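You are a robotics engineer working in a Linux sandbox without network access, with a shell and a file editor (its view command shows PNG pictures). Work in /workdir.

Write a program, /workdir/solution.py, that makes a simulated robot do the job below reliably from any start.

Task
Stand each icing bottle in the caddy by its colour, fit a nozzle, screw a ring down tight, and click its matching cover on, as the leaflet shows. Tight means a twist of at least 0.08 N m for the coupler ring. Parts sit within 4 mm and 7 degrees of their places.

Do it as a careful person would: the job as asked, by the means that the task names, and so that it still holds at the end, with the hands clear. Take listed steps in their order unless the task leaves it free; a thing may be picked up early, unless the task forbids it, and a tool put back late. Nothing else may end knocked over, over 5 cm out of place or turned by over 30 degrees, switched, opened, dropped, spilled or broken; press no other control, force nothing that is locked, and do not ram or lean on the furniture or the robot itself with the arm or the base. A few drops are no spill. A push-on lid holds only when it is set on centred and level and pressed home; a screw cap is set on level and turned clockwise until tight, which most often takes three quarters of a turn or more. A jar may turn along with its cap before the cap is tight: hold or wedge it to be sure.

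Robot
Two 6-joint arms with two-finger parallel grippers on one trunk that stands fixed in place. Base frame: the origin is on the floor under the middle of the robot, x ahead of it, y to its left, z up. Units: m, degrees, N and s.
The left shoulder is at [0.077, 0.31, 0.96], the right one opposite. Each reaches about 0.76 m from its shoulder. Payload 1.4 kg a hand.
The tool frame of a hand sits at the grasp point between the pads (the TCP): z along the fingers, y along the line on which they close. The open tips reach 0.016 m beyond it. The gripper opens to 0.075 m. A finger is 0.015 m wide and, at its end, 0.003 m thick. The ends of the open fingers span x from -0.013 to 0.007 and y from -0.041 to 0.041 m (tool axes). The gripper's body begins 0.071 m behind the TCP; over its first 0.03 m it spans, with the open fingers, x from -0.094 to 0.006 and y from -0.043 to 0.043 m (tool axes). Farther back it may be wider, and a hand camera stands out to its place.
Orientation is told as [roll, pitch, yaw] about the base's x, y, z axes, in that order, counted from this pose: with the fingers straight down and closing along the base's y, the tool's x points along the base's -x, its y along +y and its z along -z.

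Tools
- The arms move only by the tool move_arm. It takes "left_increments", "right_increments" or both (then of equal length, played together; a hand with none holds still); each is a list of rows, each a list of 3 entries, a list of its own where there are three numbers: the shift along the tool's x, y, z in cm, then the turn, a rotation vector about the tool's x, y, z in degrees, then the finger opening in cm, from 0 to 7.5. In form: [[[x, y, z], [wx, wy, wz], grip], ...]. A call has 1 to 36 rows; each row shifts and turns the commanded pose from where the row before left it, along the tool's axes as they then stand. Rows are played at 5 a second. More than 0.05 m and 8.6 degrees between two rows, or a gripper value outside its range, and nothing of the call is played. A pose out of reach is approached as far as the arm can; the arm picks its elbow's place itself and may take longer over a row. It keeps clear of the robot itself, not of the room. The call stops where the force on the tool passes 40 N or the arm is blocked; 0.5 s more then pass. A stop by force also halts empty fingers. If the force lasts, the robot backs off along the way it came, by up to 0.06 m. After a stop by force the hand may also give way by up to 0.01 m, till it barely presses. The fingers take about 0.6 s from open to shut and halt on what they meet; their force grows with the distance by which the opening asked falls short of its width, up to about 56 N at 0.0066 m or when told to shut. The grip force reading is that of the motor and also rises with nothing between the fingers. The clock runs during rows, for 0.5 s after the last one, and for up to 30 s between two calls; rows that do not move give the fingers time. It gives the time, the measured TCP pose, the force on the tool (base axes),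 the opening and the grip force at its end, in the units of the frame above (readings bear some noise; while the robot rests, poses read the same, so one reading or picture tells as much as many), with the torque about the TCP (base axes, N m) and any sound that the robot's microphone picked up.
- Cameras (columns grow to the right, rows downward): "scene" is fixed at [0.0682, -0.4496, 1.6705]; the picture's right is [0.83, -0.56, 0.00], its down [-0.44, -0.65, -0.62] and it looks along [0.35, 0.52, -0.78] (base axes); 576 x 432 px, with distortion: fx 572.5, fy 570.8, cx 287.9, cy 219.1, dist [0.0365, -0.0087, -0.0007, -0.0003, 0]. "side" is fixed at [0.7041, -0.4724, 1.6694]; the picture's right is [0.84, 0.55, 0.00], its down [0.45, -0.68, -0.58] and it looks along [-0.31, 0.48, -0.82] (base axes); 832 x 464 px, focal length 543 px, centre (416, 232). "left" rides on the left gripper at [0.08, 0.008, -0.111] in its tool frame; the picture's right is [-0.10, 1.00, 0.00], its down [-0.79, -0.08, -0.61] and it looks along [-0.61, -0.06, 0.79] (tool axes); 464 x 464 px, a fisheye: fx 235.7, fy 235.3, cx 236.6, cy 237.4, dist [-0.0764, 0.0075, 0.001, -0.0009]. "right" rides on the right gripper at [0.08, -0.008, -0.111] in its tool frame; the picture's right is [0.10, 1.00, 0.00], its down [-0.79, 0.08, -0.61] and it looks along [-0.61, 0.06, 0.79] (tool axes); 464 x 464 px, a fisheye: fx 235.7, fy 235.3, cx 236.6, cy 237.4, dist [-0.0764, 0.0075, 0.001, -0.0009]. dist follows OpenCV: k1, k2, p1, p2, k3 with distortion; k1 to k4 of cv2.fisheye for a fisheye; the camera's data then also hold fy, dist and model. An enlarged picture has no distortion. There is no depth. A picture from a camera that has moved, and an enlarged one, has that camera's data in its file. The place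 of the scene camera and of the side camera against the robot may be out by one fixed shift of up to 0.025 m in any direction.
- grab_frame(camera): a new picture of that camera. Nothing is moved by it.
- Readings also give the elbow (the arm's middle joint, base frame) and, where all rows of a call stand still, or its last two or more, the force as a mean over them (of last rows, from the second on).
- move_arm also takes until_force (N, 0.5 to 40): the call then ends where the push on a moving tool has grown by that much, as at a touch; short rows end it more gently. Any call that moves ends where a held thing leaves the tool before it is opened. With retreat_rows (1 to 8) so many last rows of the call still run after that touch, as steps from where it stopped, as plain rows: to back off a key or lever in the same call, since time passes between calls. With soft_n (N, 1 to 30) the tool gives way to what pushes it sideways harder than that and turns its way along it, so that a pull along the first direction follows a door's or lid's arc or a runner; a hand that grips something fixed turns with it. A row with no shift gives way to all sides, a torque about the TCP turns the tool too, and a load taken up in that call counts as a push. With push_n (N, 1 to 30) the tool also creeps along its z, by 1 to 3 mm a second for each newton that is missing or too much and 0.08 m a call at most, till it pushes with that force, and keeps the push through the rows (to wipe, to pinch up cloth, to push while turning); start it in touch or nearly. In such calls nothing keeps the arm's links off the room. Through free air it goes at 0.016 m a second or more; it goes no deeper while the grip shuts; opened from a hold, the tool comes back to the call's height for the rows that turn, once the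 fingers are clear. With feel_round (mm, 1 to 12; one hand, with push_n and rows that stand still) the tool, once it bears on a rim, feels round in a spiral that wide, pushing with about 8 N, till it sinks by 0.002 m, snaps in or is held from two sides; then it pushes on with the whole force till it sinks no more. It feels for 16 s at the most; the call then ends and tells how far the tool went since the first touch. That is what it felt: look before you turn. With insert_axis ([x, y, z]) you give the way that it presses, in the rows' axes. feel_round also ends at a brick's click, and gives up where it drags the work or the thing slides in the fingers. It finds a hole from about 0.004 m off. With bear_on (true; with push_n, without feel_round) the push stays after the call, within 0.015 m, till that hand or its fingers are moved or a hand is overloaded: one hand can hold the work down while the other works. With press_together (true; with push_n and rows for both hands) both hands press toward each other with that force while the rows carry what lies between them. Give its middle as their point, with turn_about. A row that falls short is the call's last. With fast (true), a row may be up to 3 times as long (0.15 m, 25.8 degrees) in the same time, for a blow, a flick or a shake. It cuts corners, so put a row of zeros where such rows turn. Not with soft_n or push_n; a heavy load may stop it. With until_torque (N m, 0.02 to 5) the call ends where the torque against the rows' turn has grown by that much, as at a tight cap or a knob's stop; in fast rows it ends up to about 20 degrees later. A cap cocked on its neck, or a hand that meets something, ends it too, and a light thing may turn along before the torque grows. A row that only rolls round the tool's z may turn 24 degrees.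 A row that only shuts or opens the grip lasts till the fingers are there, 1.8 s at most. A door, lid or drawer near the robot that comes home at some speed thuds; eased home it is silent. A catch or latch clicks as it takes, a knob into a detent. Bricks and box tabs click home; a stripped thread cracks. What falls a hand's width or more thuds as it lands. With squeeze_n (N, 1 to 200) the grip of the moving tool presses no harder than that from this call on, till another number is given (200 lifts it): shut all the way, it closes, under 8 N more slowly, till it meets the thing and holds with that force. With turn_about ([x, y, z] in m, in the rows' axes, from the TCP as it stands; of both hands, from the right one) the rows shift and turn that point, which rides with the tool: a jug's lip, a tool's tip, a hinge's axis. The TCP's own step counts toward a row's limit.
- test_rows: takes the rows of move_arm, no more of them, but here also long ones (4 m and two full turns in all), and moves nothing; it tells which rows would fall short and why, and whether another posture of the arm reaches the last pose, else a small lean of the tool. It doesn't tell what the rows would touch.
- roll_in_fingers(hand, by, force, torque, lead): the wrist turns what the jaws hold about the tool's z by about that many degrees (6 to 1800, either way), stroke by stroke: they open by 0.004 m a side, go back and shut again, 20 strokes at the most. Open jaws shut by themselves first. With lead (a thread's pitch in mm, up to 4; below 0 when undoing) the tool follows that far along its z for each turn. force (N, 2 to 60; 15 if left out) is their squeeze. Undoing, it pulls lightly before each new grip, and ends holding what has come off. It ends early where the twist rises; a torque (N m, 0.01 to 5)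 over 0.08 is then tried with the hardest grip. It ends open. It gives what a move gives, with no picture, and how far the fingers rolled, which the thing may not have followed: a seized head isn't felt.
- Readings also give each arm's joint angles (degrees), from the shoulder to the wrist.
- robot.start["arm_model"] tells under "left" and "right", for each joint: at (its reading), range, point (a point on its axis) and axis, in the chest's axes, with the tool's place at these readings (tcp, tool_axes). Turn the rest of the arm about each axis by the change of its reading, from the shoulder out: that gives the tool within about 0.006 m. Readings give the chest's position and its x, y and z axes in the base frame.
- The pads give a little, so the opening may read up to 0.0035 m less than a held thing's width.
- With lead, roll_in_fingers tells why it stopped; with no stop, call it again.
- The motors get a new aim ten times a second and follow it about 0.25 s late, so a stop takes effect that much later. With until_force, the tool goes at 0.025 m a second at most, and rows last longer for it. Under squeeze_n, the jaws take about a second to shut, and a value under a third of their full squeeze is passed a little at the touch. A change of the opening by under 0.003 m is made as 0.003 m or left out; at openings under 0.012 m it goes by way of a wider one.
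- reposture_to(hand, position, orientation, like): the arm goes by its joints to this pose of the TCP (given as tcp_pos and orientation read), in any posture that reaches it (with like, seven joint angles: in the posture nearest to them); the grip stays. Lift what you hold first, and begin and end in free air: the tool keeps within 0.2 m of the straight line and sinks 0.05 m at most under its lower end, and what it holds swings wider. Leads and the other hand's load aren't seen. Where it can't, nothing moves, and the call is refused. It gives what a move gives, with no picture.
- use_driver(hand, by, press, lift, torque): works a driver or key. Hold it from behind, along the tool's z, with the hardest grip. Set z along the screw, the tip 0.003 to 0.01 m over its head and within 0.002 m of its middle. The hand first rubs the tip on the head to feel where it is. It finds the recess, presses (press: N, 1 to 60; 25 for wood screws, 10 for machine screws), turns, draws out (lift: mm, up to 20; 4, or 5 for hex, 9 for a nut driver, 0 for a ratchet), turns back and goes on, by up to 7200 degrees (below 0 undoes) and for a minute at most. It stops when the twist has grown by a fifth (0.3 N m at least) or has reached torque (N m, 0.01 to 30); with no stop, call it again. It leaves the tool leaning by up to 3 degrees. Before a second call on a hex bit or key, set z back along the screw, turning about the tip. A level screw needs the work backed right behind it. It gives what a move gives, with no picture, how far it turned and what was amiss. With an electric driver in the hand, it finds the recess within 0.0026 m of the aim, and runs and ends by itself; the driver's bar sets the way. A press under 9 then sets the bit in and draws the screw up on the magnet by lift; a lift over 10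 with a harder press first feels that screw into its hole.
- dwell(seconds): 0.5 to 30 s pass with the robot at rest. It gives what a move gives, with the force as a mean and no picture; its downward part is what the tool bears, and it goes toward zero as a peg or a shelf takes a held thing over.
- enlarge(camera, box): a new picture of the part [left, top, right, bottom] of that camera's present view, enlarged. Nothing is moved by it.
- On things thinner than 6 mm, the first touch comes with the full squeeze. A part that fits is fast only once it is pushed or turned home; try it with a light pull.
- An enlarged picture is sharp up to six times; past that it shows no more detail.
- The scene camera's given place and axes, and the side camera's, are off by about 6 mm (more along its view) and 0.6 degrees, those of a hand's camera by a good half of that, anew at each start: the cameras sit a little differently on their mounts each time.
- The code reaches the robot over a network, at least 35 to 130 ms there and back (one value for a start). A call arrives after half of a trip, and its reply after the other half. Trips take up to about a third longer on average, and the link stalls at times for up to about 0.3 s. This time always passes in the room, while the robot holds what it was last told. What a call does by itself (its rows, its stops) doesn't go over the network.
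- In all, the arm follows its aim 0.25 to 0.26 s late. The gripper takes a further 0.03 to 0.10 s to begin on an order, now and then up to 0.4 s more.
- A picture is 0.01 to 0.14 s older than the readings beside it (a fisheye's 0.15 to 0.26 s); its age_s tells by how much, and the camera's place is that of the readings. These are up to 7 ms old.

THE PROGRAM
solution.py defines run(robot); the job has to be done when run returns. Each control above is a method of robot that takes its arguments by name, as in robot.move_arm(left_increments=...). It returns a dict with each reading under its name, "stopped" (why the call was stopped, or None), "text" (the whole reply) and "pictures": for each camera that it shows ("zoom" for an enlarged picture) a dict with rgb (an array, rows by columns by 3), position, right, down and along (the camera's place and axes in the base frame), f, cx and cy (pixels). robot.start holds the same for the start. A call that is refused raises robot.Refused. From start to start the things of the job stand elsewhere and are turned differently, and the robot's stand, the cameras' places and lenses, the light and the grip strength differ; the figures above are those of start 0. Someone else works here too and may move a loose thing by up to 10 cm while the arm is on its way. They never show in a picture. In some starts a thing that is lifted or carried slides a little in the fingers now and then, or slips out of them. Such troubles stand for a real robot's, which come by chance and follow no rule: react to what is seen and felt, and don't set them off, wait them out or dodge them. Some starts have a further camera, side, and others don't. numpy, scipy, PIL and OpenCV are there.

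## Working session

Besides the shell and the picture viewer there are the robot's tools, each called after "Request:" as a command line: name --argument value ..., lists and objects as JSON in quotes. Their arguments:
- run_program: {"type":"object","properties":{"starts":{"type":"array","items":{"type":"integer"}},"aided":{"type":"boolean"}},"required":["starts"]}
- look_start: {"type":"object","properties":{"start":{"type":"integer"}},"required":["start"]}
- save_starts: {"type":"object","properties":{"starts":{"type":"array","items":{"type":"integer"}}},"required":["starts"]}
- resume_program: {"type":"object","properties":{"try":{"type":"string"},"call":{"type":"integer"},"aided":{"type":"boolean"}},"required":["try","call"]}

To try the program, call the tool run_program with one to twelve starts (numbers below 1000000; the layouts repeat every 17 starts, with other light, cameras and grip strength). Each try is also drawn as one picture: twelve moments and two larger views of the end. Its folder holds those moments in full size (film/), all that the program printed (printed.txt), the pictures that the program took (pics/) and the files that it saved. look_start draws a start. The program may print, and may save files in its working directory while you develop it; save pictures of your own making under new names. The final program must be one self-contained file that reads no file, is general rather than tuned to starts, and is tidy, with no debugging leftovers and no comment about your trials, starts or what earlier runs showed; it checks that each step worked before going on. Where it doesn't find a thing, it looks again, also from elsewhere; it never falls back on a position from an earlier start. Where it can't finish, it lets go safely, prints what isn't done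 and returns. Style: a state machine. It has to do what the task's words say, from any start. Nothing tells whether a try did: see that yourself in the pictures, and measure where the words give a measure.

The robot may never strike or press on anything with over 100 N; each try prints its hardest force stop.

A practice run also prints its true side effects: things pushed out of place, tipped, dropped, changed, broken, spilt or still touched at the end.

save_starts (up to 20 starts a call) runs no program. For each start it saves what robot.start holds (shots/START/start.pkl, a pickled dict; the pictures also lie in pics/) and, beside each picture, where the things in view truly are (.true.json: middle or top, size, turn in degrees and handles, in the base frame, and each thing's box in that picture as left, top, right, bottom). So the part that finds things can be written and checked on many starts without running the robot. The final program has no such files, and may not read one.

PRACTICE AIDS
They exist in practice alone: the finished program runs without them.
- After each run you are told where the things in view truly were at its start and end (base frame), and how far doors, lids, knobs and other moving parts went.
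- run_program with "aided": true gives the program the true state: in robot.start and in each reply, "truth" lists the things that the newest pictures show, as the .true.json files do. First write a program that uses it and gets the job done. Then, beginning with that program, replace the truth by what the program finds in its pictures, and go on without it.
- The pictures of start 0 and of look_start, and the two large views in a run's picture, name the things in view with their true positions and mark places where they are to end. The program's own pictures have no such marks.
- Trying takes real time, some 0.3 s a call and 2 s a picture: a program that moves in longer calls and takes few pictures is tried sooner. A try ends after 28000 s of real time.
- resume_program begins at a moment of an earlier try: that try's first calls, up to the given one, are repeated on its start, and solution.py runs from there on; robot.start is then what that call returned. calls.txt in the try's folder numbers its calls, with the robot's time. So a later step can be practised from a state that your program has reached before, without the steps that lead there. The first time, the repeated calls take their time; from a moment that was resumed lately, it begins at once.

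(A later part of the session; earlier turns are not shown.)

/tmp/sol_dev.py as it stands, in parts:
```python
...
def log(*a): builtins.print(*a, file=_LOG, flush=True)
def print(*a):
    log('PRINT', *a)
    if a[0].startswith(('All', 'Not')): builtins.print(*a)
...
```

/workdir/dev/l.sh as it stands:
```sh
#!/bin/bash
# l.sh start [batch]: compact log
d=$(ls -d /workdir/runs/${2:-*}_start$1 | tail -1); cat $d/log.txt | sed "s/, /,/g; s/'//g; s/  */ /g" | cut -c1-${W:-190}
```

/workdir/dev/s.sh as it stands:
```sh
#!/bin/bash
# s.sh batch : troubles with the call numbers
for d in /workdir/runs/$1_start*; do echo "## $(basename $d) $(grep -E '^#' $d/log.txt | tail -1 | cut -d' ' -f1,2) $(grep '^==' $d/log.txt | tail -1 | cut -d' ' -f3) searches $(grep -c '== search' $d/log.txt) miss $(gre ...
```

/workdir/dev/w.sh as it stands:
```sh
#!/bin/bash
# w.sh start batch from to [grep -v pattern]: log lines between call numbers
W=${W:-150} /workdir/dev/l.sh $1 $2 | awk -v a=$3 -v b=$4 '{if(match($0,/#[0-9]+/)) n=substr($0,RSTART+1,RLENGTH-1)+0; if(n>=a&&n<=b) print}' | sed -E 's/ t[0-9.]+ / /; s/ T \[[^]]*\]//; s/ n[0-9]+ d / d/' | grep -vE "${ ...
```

```bash
cd /workdir; bash dev/s.sh 027 | grep -v "All four"; cat > dev/rel.py <<'E'
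import re,sys,glob
for f in sorted(sum((glob.glob(f'runs/{b}_*/log.txt') for b in sys.argv[1:]),[])):
    seq={}
    for l in open(f):
        if l.startswith('REL'):
            for c,a,z in re.findall(r'(\w\w) (-?\d+) z([\d.]+)',l): seq.setdefault(c,[]).append((int(a),float(z)))
    out=[]
    for c,s in seq.items():
        top=[a for a,z in s if z>=.8355] or [s[0][0]]
        out.append(f"{c}:{[(t-s[-1][0])%360 for t in top[:4]]}")
    print(f[5:17],*out)
E
python3 dev/rel.py 026 027
```

```text
## 027_start120 #1355 t1724.6 real2972 searches 1 miss 0
   #1220  carry: things have moved where the green cover is to go
## 027_start123 #1390 t1843.4 real3096 searches 1 miss 0
   #837  lower: the ring is held up 4 mm over its place
## 027_start125 #1639 t2135.3 real3866 searches 3 miss 3
   #172  lower: the green bottle is held up 17 mm over its place
## 027_start126 #1369 t1859.6 real3041 searches 2 miss 2
   #1206  fetch: the green cover is not where it was
   #1239  carry: things have moved where the blue cover is to go
## 027_start127 #1346 t1838.5 real3077 searches 2 miss 5
   #220  fetch: the nozzle is not where it was
## 027_start128 #1367 t1794.8 real3214 searches 2 miss 2
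## 027_start129 #1521 t1921.8 real3321 searches 3 miss 7
## 027_start130 #1376 t1795.2 real3141 searches 3 miss 12
   #391  fetch: the nozzle is not where it was
## 027_start131 #1412 t1888.3 real3176 searches 2 miss 9
   #196  lower: the blue bottle is not seen where it should be
   #241  fetch: the nozzle is not where it was
   #865  lower: the ring is held up 4 mm over its place
## 027_start132 #1352 t1754.0 real2898 searches 3 miss 4
   #282  fetch: the nozzle is not where it was
## 027_start133 #1381 t1855.3 real3145 searches 2 miss 1
   #485  lower: the ring is held up 6 mm over its place
## 027_start137 #1339 t1728.3 real2935 searches 1 miss 4
   #1211  carry: things have moved where the green cover is to go
026_start117 pi:[180, 62] ye:[180, 63] gr:[180, 61] bl:[179, 61]
026_start118 bl:[181, 61] gr:[179, 62] ye:[180, 58] pi:[180, 61]
026_start119 bl:[180, 62] gr:[180, 60] ye:[180, 60] pi:[180, 61]
026_start120
026_start121 pi:[180, 61] ye:[180, 60] gr:[181, 63] bl:[180, 76]
026_start122 pi:[179, 60] ye:[179, 61] gr:[180, 61] bl:[180, 77]
026_start123
026_start124 pi:[179, 61] ye:[178, 61] gr:[180, 63] bl:[181, 61]
027_start120 pi:[181, 61] ye:[180, 60] gr:[181, 61] bl:[180, 62]
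027_start123 pi:[180, 61] ye:[181, 62] gr:[182, 84] bl:[179, 60]
027_start125 ye:[181, 123] pi:[182, 91] gr:[181, 92] bl:[180, 76]
027_start126 pi:[180, 62] ye:[178, 60] gr:[180, 60] bl:[179, 62]
027_start127 pi:[180, 64] ye:[181, 63] gr:[180, 61] bl:[181, 62]
027_start128 pi:[180, 61] ye:[179, 61] gr:[179, 59] bl:[181, 76]
027_start129 pi:[179, 61] ye:[179, 60] gr:[179, 69] bl:[179, 84]
027_start130 pi:[179, 61] ye:[178, 62] gr:[178, 60] bl:[179, 61]
027_start131 pi:[179, 60] ye:[178, 61] gr:[178, 59] bl:[180, 62]
027_start132 pi:[179, 61] ye:[177, 61] gr:[179, 61] bl:[179, 60]
027_start133 pi:[180, 64] ye:[180, 62] gr:[178, 58] bl:[178, 65]
027_start137 pi:[181, 61] ye:[180, 60] gr:[182, 62] bl:[179, 61]
```

```bash
cd /workdir && bash dev/w.sh 120 027 1212 1236 "ring q|bottle q|caddy q|nozzle q|cover q" | head -30; echo; bash dev/w.sh 125 027 148 200 "xx" | grep -vE "(pink|yellow|blue) bottle q" | head -60
```

```text
#1212 r n1 [403.6,-227.0,757.0] F [-3.6,-1.0,1.7] o 31.9 0.0 lag [-0.5,0.4,-0.8]
#1213 r n1 [405.1,-227.3,755.4] F [-5.7,0.2,2.4] o 31.9 0.0 lag [0.3,-0.1,-0.0]
#1214 r n2 {squeeze_n: 25} [406.5,-227.0,755.5] F [4.3,1.5,0.0] o 16.1 21.0 lag [1.5,0.3,-0.0]
#1215 r n4 [408.0,-225.8,776.8] F [1.5,0.4,-2.5] o 16.1 20.8 lag [1.4,1.2,-0.9]
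 seer#1217 green cover* q0.82/0.82/0.81 sh0.58 d[0.9,0.2,-0.7] 0.2 own [3.8,-0.0,22.7] lean 0.8 ERR[6,5,0] 
 seel#1218 green cover* q0.90 sh0.43 d[4.2,-8.5,-5.2] 0.1 own [3.9,-0.0,22.7] lean 0.8 ERR[6,5,0] 
== carry real2725 (cover,green) green cover 
#1219 l n10 [249.1,461.2,960.3] F [-2.3,-2.5,-2.8] o 14.5 0.1 lag [-0.9,1.2,0.4]
#1220 r n17 [422.9,61.8,916.0] F [-1.8,-1.8,1.1] o 16.1 20.8 lag [1.4,-1.3,3.8]
 seer#1222 green cover* q0.72/0.89/0.88 sh0.50 d[1.4,1.6,-1.8] 0.2 own [3.3,-0.1,23.2] lean 4.3 ERR[5,4,-1] 
PRINT carry: things have moved where the green cover is to go
== recover real2737 (cover,green) green cover 
#1223 r n1 [421.0,60.2,917.1] F [6.9,7.0,1.4] o 16.1 21.0 lag [0.6,-0.7,-0.2]
== carry real2739 (cover,green) green cover 
== carry real2739 (cover,green) green cover (SPOT,[320.0,40.0,740.0])
#1224 r n5 [322.0,40.4,909.6] F [1.8,0.9,0.9] o 16.1 21.6 lag [0.4,-1.6,-2.3]
 seer#1226 green cover* q0.89 sh0.48 d[1.0,1.5,-1.9] 1.6 own [3.4,-0.0,22.9] lean 1.3 ERR[3,1,1] 
== set_down real2743 (cover,green) green cover (SPOT,[320.0,40.0,740.0])
#1227 r n11 [321.9,42.3,778.4] F [0.2,0.6,2.2] o 16.1 21.2 lag [0.7,0.6,2.6]
 seer#1229 green cover* q0.83/0.82/0.81 sh0.56 d[0.3,0.6,-0.3] 0.3 own [3.2,0.1,22.9] lean 0.2 ERR[2,3,1] 
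#1230 r n1 [321.8,42.6,772.8] F [-4.7,-6.3,1.7] o 16.1 20.5 lag [0.7,1.0,0.3]
#1231 r n1 [321.3,42.5,769.9] F [0.7,-0.1,1.8] o 16.1 21.3 lag [0.2,1.0,0.5]
#1232 r n1 [321.0,41.7,767.4] F [-0.9,0.1,2.4] o 16.1 21.4 lag [-0.1,0.1,1.0]
#1233 r n1 [320.4,41.6,763.8] F [3.2,2.5,0.4] o 16.1 21.7 lag [-0.7,0.1,0.3]
#1234 r n1 [321.1,42.0,761.6] F [0.3,-1.0,1.5] o 16.1 21.1 lag [0.1,0.4,1.1]
#1235 r n1 [321.3,42.0,758.4] F [-0.5,0.8,2.0] o 16.1 21.7 lag [0.2,0.4,0.9]
#1236 r n1 [320.9,42.2,755.9] F [-0.5,0.2,2.1] o 16.1 21.2 lag [-0.1,0.6,1.4]

#148 r n1 [424.0,-26.7,790.8] F [-6.2,-4.7,0.8] o 52.7 0.2 lag [0.3,-0.0,0.2]
#149 r n2 {squeeze_n: 15} [423.7,-26.4,789.9] F [-2.1,-1.2,-0.1] o 37.0 12.1 lag [-0.1,0.3,-0.7]
#150 r n4 [423.2,-27.8,808.2] F [-2.2,-0.6,-4.1] o 37.0 11.9 lag [-0.5,-1.3,-3.7]
 seer#152 green bottle* q0.90 sh0.82 d[1.5,1.5,-1.4] 1.1 own [25.4,0.3,54.3] lean 1.0 ERR[5,2,1] 
== carry real257 (bottle,green) green bottle 
#153 r n13 [615.0,-80.7,912.5] F [-12.5,-5.4,-3.5] o 37.0 11.8 lag [-2.8,-0.3,0.4]
 seer#155 green bottle* q0.78/0.73/0.74 sh0.81 d[1.6,0.8,-0.8] 0.5 own [25.4,0.3,54.5] lean 4.3 ERR[5,2,3] 
 seer#155 caddy q0.85/0.86 sh0.79 d[1.0,1.8,0.2] 0.4 own [615.4,-47.5,739.9] lean 0.2 ERR[4,1,0] 
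#156 l n7 [246.9,277.4,938.3] F [4.2,1.2,1.6] o 23.0 0.1 lag [-3.1,-1.8,-1.7]
== lower real267 (bottle,green) green bottle (right,tilt,31.7,yaw,21.5,2.0) 
#157 r n8 [618.0,-78.7,831.9] F [-7.4,-3.9,-1.9] o 37.0 11.4 lag [-0.4,1.7,0.2]
 seer#159 green bottle* q0.81/0.83/0.81 sh0.69 d[1.0,0.6,-0.4] 0.0 own [25.3,0.3,54.6] lean 0.4 ERR[5,2,1] 
 seer#159 caddy q0.76/0.75 sh0.71 d[-0.0,0.6,0.5] 0.4 own [615.6,-47.3,739.9] lean 0.2 ERR[4,2,0] 
 seel#160 caddy q0.75/0.75 sh0.65 d[-1.1,2.6,1.3] 0.3 own [615.6,-47.3,739.9] lean 0.3 ERR[4,2,0] 
 seel#160 green bottle* q0.76/0.79 sh0.70 d[6.2,-6.0,-3.0] 0.6 own [25.7,0.3,54.1] lean 0.4 ERR[5,2,0] 
 seel#160 nozzle q0.76 sh0.34 d[-6.3,4.2,3.8] 0.2 own [570.9,-248.6,745.0] lean 0.0 ERR[5,1,1] 
#161 r n1 [618.8,-78.3,829.4] F [-3.8,-2.4,0.5] o 37.0 12.0 lag [-0.5,1.7,1.0]
#162 r n1 [619.9,-79.1,827.0] F [-0.1,0.5,0.3] o 37.0 11.6 lag [0.6,1.0,1.6]
#163 r n1 [618.4,-79.2,818.0] F [10.3,4.3,-1.8] o 37.0 11.7 lag [-1.0,0.8,-4.5]
 seer#165 green bottle* q0.85/0.85/0.80 sh0.70 d[1.5,0.8,-0.7] 0.1 own [25.6,0.4,54.2] lean 0.3 ERR[5,0,2] 
 seer#165 caddy q0.64/0.64 sh0.57 d[0.5,-1.3,1.2] 0.4 own [616.2,-46.9,739.8] lean 0.3 ERR[4,2,0] 
 seel#166 caddy q0.75/0.76 sh0.63 d[-1.5,1.1,0.8] 0.2 own [616.2,-46.9,739.8] lean 0.3 ERR[4,2,0] 
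 seel#166 green bottle* q0.63/0.79 sh0.71 d[11.0,-7.9,-5.5] 0.3 own [27.0,2.1,54.5] lean 2.8 ERR[5,1,-1] 
 seel#166 nozzle q0.85 sh0.24 d[-4.9,6.0,3.3] 0.1 own [570.8,-248.6,745.1] lean 0.0 ERR[5,1,1] 
#167 r n1 [619.1,-80.0,818.6] F [10.9,4.6,-1.2] o 37.0 12.3 lag [-0.1,0.2,-2.1]
#168 r n1 [619.4,-79.7,817.4] F [-8.1,-3.8,-2.0] o 37.0 11.8 lag [0.3,0.4,-0.2]
#169 r n1 [620.2,-79.1,817.2] F [1.5,0.4,0.9] o 37.0 11.6 lag [1.0,1.0,2.6]
#170 r n1 [621.2,-78.7,816.2] F [0.3,0.1,1.9] o 37.0 11.9 lag [2.0,1.3,4.5]
#171 r n1 [623.4,-78.3,815.7] F [2.6,2.0,5.4] o 37.0 11.8 lag [4.2,1.7,6.9]
#172 r n1 [624.3,-77.9,817.2] F [6.9,2.8,-1.7] o 37.0 12.2 lag [4.9,2.1,1.4]
PRINT lower: the green bottle is held up 17 mm over its place
== recover real293 (bottle,green) green bottle 
#173 r n1 [626.6,-77.6,819.9] F [7.2,3.6,0.5] o 37.0 12.3 lag [2.3,0.3,2.6]
== carry real294 (bottle,green) green bottle 
#174 l n8 [249.3,459.6,961.0] F [-3.0,-3.9,-2.7] o 14.0 0.1 lag [-0.7,-0.4,0.8]
#175 r n5 [620.0,-79.2,910.5] F [8.1,3.3,-0.7] o 37.0 12.2 lag [0.6,0.9,-1.8]
 seer#177 green bottle* q0.77/0.77/0.77 sh0.81 d[1.7,0.7,0.0] 2.2 own [25.4,0.6,55.1] lean 2.2 ERR[5,3,1] 
 seer#177 caddy q0.83/0.84 sh0.82 d[-0.4,1.2,-0.3] 0.5 own [616.2,-46.9,739.8] lean 0.3 ERR[4,2,0] 
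#178 l n9 [248.7,280.6,941.3] F [2.6,-0.2,1.9] o 14.0 0.0 lag [-1.3,0.5,1.2]
== lower real307 (bottle,green) green bottle (right,tilt,33.4,yaw,21.5,2.0) 
#179 r n8 [619.2,-80.8,836.9] F [-0.1,-0.2,1.4] o 37.0 11.7 lag [0.7,-0.7,4.7]
 seer#181 green bottle* q0.77/0.94/0.94 sh0.69 d[1.1,0.7,-0.4] 0.3 own [26.3,0.9,55.4] lean 2.0 ERR[7,0,-2] 
 seer#181 caddy q0.79/0.80 sh0.77 d[0.6,-2.1,-0.7] 0.5 own [616.2,-47.0,739.8] lean 0.3 ERR[4,2,0] 
 seel#182 caddy q0.74/0.73 sh0.65 d[-1.2,3.6,0.9] 0.3 own [616.2,-46.9,739.8] lean 0.3 ERR[4,2,0] 
 seel#182 green bottle* q0.82/0.86 sh0.71 d[6.0,-6.9,-2.5] 1.5 own [26.9,1.2,53.9] lean 1.2 ERR[5,2,0] 
 seel#182 nozzle q0.75/0.51 sh0.40 d[-6.0,7.3,3.9] 0.2 own [570.8,-248.6,745.1] lean 0.0 ERR[5,1,1] 
#183 r n2 [618.3,-80.3,826.4] F [8.9,4.2,-1.7] o 37.0 12.0 lag [-1.3,0.0,-2.5]
#184 r n1 [619.0,-80.0,824.6] F [-8.0,-3.2,-2.0] o 37.0 12.5 lag [-0.6,0.3,-1.4]
#185 r n1 [620.4,-79.3,824.6] F [-1.5,-0.7,-1.5] o 37.0 11.8 lag [0.8,0.9,1.5]
 seer#187 green bottle* q0.85/0.89/0.88 sh0.71 d[4.2,2.1,-2.0] 0.9 own [26.8,1.0,54.1] lean 0.1 ERR[5,2,1] 
 seer#187 caddy q0.69/0.71 sh0.63 d[-0.2,-0.5,1.0] 0.3 own [616.3,-46.9,739.8] lean 0.3 ERR[4,2,0] 
 seel#188 caddy q0.76/0.74 sh0.66 d[-1.9,1.3,1.1] 0.2 own [616.2,-46.9,739.8] lean 0.3 ERR[4,2,0] 
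 seel#188 green bottle* q0.69/0.78 sh0.71 d[9.6,-7.3,-4.7] 0.7 own [26.8,1.0,53.9] lean 0.2 ERR[5,2,1] 
 seel#188 nozzle q0.89 sh0.24 d[-6.5,8.3,4.5] 0.1 own [570.7,-248.7,745.1] lean 0.0 ERR[5,1,1] 
#189 r n1 [620.3,-80.4,821.2] F [3.2,1.7,0.0] o 37.0 12.5 lag [0.6,-0.2,1.3]
#190 r n1 [619.9,-80.1,819.4] F [-8.4,-2.8,-0.4] o 37.0 11.6 lag [0.2,0.1,2.5]
#191 r n1 [620.2,-80.6,816.2] F [-1.6,-0.3,1.8] o 37.0 11.8 lag [0.4,-0.4,2.3]
#192 r n1 [619.7,-80.9,814.0] F [-4.1,-2.0,1.7] o 37.0 12.3 lag [0.1,-0.7,3.0]
#193 r n1 [619.9,-80.8,809.7] F [-1.2,-0.4,1.3] o 37.0 12.1 lag [0.2,-0.6,1.8]
#194 r n1 [619.9,-80.8,807.5] F [-0.2,-0.7,2.2] o 37.0 12.3 lag [0.2,-0.6,2.6]
```

```bash
cd /workdir && bash dev/w.sh 131 027 178 215 "xx" | grep -vE "(pink|yellow|green) bottle q" | head -50; bash dev/w.sh 133 027 466 490 "bottle q|nozzle q|caddy q|cover q" | head -40
```

```text
#178 l n2 [525.8,357.8,833.8] F [-8.2,-0.4,0.1] o 53.1 0.1 lag [-0.8,-1.2,-0.4]
#179 l n2 [528.8,359.8,827.6] F [-4.0,-1.0,2.3] o 53.1 0.0 lag [-0.1,0.5,1.1]
#180 l n2 [530.7,359.1,818.9] F [-3.0,-0.4,1.5] o 53.1 0.0 lag [-0.4,-0.6,0.1]
#181 l n2 [533.2,360.2,810.1] F [-6.6,-0.9,0.5] o 53.1 0.0 lag [-0.1,0.3,-1.0]
#182 l n2 [535.4,359.5,803.0] F [-9.6,-1.4,1.3] o 53.1 0.0 lag [-0.1,-0.7,-0.2]
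#183 l n2 [537.9,360.6,795.7] F [-6.4,-1.0,0.5] o 53.1 0.1 lag [0.1,0.1,0.2]
 seel#185 blue bottle q0.87/0.87 sh1.00 d[-0.1,0.5,-0.1] 0.1 own [539.3,360.8,740.7] lean 0.2 ERR[-8,8,1] 
#186 l n1 [539.4,360.4,794.0] F [3.3,0.5,1.0] o 53.1 0.1 lag [0.9,-0.4,0.8]
#187 l n1 [539.1,361.0,790.5] F [-2.1,-0.2,1.3] o 53.1 0.1 lag [0.0,0.3,-0.3]
#188 l n2 {squeeze_n: 15} [539.1,361.6,790.7] F [-4.6,-1.3,0.3] o 37.1 10.9 lag [0.0,0.7,0.1]
#189 l n4 [539.1,361.5,808.1] F [2.5,0.2,-3.7] o 37.1 10.9 lag [0.1,-0.0,-4.6]
 seel#191 blue bottle* q0.40/0.20/0.21 sh0.87 d[0.8,2.0,-0.9] 2.3 own [12.8,0.0,60.0] lean 0.1 MISSING
== carry real315 (bottle,blue) blue bottle 
#192 l n19 [462.0,-15.0,914.8] F [-4.9,4.2,-3.4] o 37.1 11.1 lag [-2.7,-1.1,2.9]
 seel#194 blue bottle* q0.50/0.45/0.67 sh0.86 d[4.3,-1.3,-4.2] 2.3 own [12.8,0.0,60.0] lean 0.2 HIDDEN
 seel#194 caddy q0.86/0.88 sh0.56 d[-0.4,-0.6,0.4] 0.5 own [433.1,80.6,739.7] lean 0.5 ERR[-3,8,0] 
#195 r n5 [251.3,-375.0,940.4] F [-1.6,-0.1,-0.2] o 32.1 0.1 lag [1.3,-1.6,0.4]
== lower real326 (bottle,blue) blue bottle (left,tilt,15.9,yaw,-37.8,2.0) 
#196 l n8 [462.5,-11.6,829.4] F [5.0,-4.8,-0.5] o 37.1 11.3 lag [-2.0,1.9,-1.9]
 seel#198 blue bottle* q0.41/0.32/0.49 sh0.77 d[0.6,0.6,0.2] 3.6 own [12.8,0.0,60.0] lean 0.9 MISSING
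 seel#198 caddy q0.90 sh0.36 d[-0.1,0.4,1.3] 0.7 own [433.0,80.7,739.7] lean 0.6 ERR[-3,8,0] 
 seel#198 nozzle q0.92 sh0.22 d[-0.1,-0.3,2.5] 0.5 own [375.0,-123.4,744.8] lean 0.0 ERR[-1,8,1] 
 seel#198 nozzle q0.63/0.81 sh0.69 d[1.8,-3.5,-2.4] 0.9 own [477.5,-129.1,744.4] lean 0.3 ERR[-1,7,0] 
 seel#198 nozzle q0.63/0.65 sh1.00 d[0.6,-1.2,-0.7] 0.6 own [425.6,-125.6,744.7] lean 0.2 ERR[-1,7,1] 
 seel#198 ring q0.95 sh0.92 d[0.3,-1.0,-0.8] 0.2 own [423.5,-175.7,743.9] lean 0.0 ERR[-1,7,0] 
 seel#198 ring q0.93 sh1.00 d[0.6,-1.5,-0.9] 0.2 own [474.4,-178.0,743.9] lean 0.0 ERR[-1,8,0] 
 seel#198 pink cover q0.84/0.75 sh0.61 d[-0.3,0.3,0.2] 0.2 own [421.1,-225.8,744.1] lean 0.0 ERR[-1,7,0] 
 seel#198 green cover q0.88 sh1.00 d[0.9,-2.5,-1.4] 0.3 own [471.9,-227.8,744.0] lean 0.0 ERR[-1,8,0] 
 seer#199 caddy q0.80/0.79 sh0.47 d[-0.9,-1.9,0.6] 0.8 own [432.8,80.9,739.7] lean 0.5 ERR[-3,8,0] 
 seer#199 blue bottle* q0.83/0.81 sh0.75 d[3.8,3.7,-1.5] 0.2 own [12.1,-0.0,59.6] lean 1.2 ERR[-5,6,3] 
 seer#199 nozzle q0.55/0.56 sh0.60 d[2.9,3.1,-3.7] 0.7 own [374.8,-123.5,744.6] lean 0.0 ERR[-1,7,1] 
 seer#199 nozzle q0.73/0.73 sh0.96 d[3.0,2.9,-3.1] 0.7 own [425.4,-125.8,744.7] lean 0.2 ERR[-2,7,1] 
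PRINT lower: the blue bottle is not seen where it should be
== recover real337 (bottle,blue) blue bottle 
#200 l n1 [460.7,-11.1,825.2] F [8.1,-5.4,-1.0] o 37.1 10.9 lag [-1.2,0.8,-2.8]
== carry real339 (bottle,blue) blue bottle 
#201 r n4 [250.7,-459.8,960.0] F [-2.4,3.6,-2.9] o 14.0 0.1 lag [0.7,0.3,-0.1]
#202 l n5 [464.0,-10.7,910.0] F [-0.3,0.2,-2.9] o 37.1 10.8 lag [0.2,2.0,-2.3]
 seel#204 blue bottle* q0.42/0.42/0.58 sh0.86 d[2.7,-0.7,-4.4] 2.5 own [12.2,-0.0,59.6] lean 0.4 MISSING
 seel#204 caddy q0.88/0.89 sh0.55 d[0.2,-0.5,0.3] 0.2 own [432.6,80.9,739.7] lean 0.6 ERR[-3,8,0] 
#205 r n5 [249.8,-371.7,939.4] F [-1.2,2.3,-3.3] o 14.0 0.0 lag [-0.2,1.5,-0.7]
== lower real349 (bottle,blue) blue bottle (left,tilt,16.0,yaw,-37.8,2.0) 
#206 l n8 [463.9,-12.4,832.0] F [-5.4,3.8,-0.6] o 37.1 11.0 lag [-0.1,0.5,1.1]
 seel#208 blue bottle* q0.46/0.45/0.54 sh0.77 d[0.4,0.3,-1.7] 4.1 own [12.2,-0.0,59.6] lean 0.2 HIDDEN
 seel#208 caddy q0.93 sh0.36 d[-1.2,-0.8,0.1] 0.6 own [432.6,80.9,739.7] lean 0.6 ERR[-3,8,0] 
 seel#208 nozzle q0.85 sh0.28 d[-0.1,1.0,1.0] 0.1 own [374.6,-123.6,744.7] lean 0.0 ERR[-1,7,1] 
 seel#208 nozzle q0.67/0.64 sh1.00 d[0.2,-0.9,-0.8] 0.3 own [476.8,-128.7,744.4] lean 0.3 ERR[-1,7,0] 
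 seel#208 nozzle q0.67/0.68 sh1.00 d[0.5,-1.1,-1.0] 0.4 own [425.5,-125.8,744.7] lean 0.2 ERR[-2,7,1] 
 seel#208 ring q0.95 sh0.92 d[0.2,-1.1,-0.9] 0.3 own [423.3,-175.9,743.9] lean 0.0 ERR[-2,7,0] 
 seel#208 ring q0.93 sh1.00 d[0.5,-1.4,-0.9] 0.1 own [474.3,-178.2,743.9] lean 0.1 ERR[-1,8,0] 
 seer#467 ring* q0.84/0.86/0.85 sh0.80 d[0.2,0.3,-0.1] 0.3 own [6.6,0.0,19.4] lean 0.2 ERR[11,-5,0] 
 seel#468 ring* q0.82/0.82 sh0.42 d[0.9,-1.0,-0.6] 0.4 own [6.6,0.0,19.3] lean 0.2 ERR[10,-5,0] 
#469 r n1 [494.1,123.7,877.1] F [2.2,1.7,1.5] o 28.6 13.3 lag [-0.2,0.6,-0.1]
#470 r n1 [494.0,123.2,873.9] F [-1.4,-0.3,2.0] o 28.6 13.5 lag [-0.3,0.1,-0.0]
#471 r n1 [494.1,123.0,871.4] F [-0.8,-0.4,1.1] o 28.6 13.5 lag [-0.2,-0.0,0.8]
#472 r n1 [493.8,122.0,866.0] F [6.7,6.9,0.1] o 28.6 13.1 lag [-0.4,-1.1,-1.3]
#473 r n1 [493.9,123.3,865.2] F [-5.8,-6.1,-0.5] o 28.6 13.7 lag [-0.3,0.2,1.1]
#474 r n1 [494.8,123.0,861.8] F [-0.5,-0.5,3.2] o 28.6 13.6 lag [0.6,-0.1,1.0]
#475 r n1 [493.9,124.1,857.7] F [1.5,1.3,2.3] o 28.6 13.7 lag [-0.3,1.0,0.1]
#476 r n1 [493.9,122.6,853.3] F [-1.6,-1.7,2.0] o 28.6 13.2 lag [-0.3,-0.5,-1.1]
#477 r n1 [494.5,123.2,851.0] F [-2.4,-3.0,1.6] o 28.6 13.8 lag [0.3,0.1,-0.1]
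 seer#479 ring* q0.93 sh0.72 d[0.3,0.3,-0.1] 0.2 own [6.6,0.0,19.3] lean 0.2 ERR[10,-4,0] 
 seel#480 ring* q0.54/0.69 sh0.41 d[-1.6,1.7,1.0] 0.5 own [6.6,0.0,19.3] lean 0.2 HIDDEN
#481 r n1 [494.3,122.9,847.8] F [4.3,3.1,1.1] o 28.6 13.6 lag [0.2,-0.3,-0.3]
#482 r n1 [494.6,122.6,846.1] F [1.0,1.5,2.4] o 28.6 13.3 lag [0.5,-0.6,1.0]
#483 r n1 [496.7,124.6,845.0] F [3.0,4.5,4.2] o 28.6 13.4 lag [2.5,1.3,2.8]
#484 r n1 [498.1,127.0,845.0] F [3.7,3.1,5.1] o 28.6 13.0 lag [3.8,3.6,5.7]
#485 r n1 [495.8,123.7,844.8] F [-5.2,-5.5,-0.6] o 28.6 13.1 lag [1.7,0.4,-0.3]
PRINT lower: the ring is held up 6 mm over its place
== recover real839 (ring,pink) ring 
#486 r n1 [496.7,123.9,845.0] F [-5.7,-5.8,0.0] o 28.6 12.9 lag [0.8,0.2,0.2]
== carry real842 (ring,pink) ring 
#487 l n1 [249.7,459.8,961.0] F [-4.6,-2.3,-2.8] o 16.3 0.1 lag [-0.3,-0.2,0.8]
#488 r n5 [496.0,123.3,912.2] F [5.6,4.4,0.5] o 28.6 13.6 lag [1.8,0.1,0.2]
 seer#490 ring* q0.58/0.57/0.57 sh0.78 d[0.7,0.6,-0.5] 1.9 own [6.9,0.0,19.4] lean 1.4 ERR[10,-4,0] 
```

```bash
cd /workdir; ls; wc -l src/*.py solution.py; cat dev/build.py
```

```text
dev
log.txt
pics
runs
shots
solution.py
src
src_old_ctx1
start0
view
   194 src/a_base.py
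   532 src/b_vision.py
   151 src/c_filter.py
   188 src/d_arm.py
   241 src/e_world.py
   227 src/f_plan.py
   529 src/g_job.py
  2176 solution.py
  4238 total
#!/usr/bin/env python3
# build.py [extra files...]: src/*.py + extras -> solution.py
import glob,sys,os
os.chdir('/workdir')
s=''.join(open(f).read() for f in sorted(glob.glob('src/*.py'))+sys.argv[1:])
compile(s,'solution.py','exec');open('solution.py','w').write(s);print(len(s.splitlines()),'lines')
```

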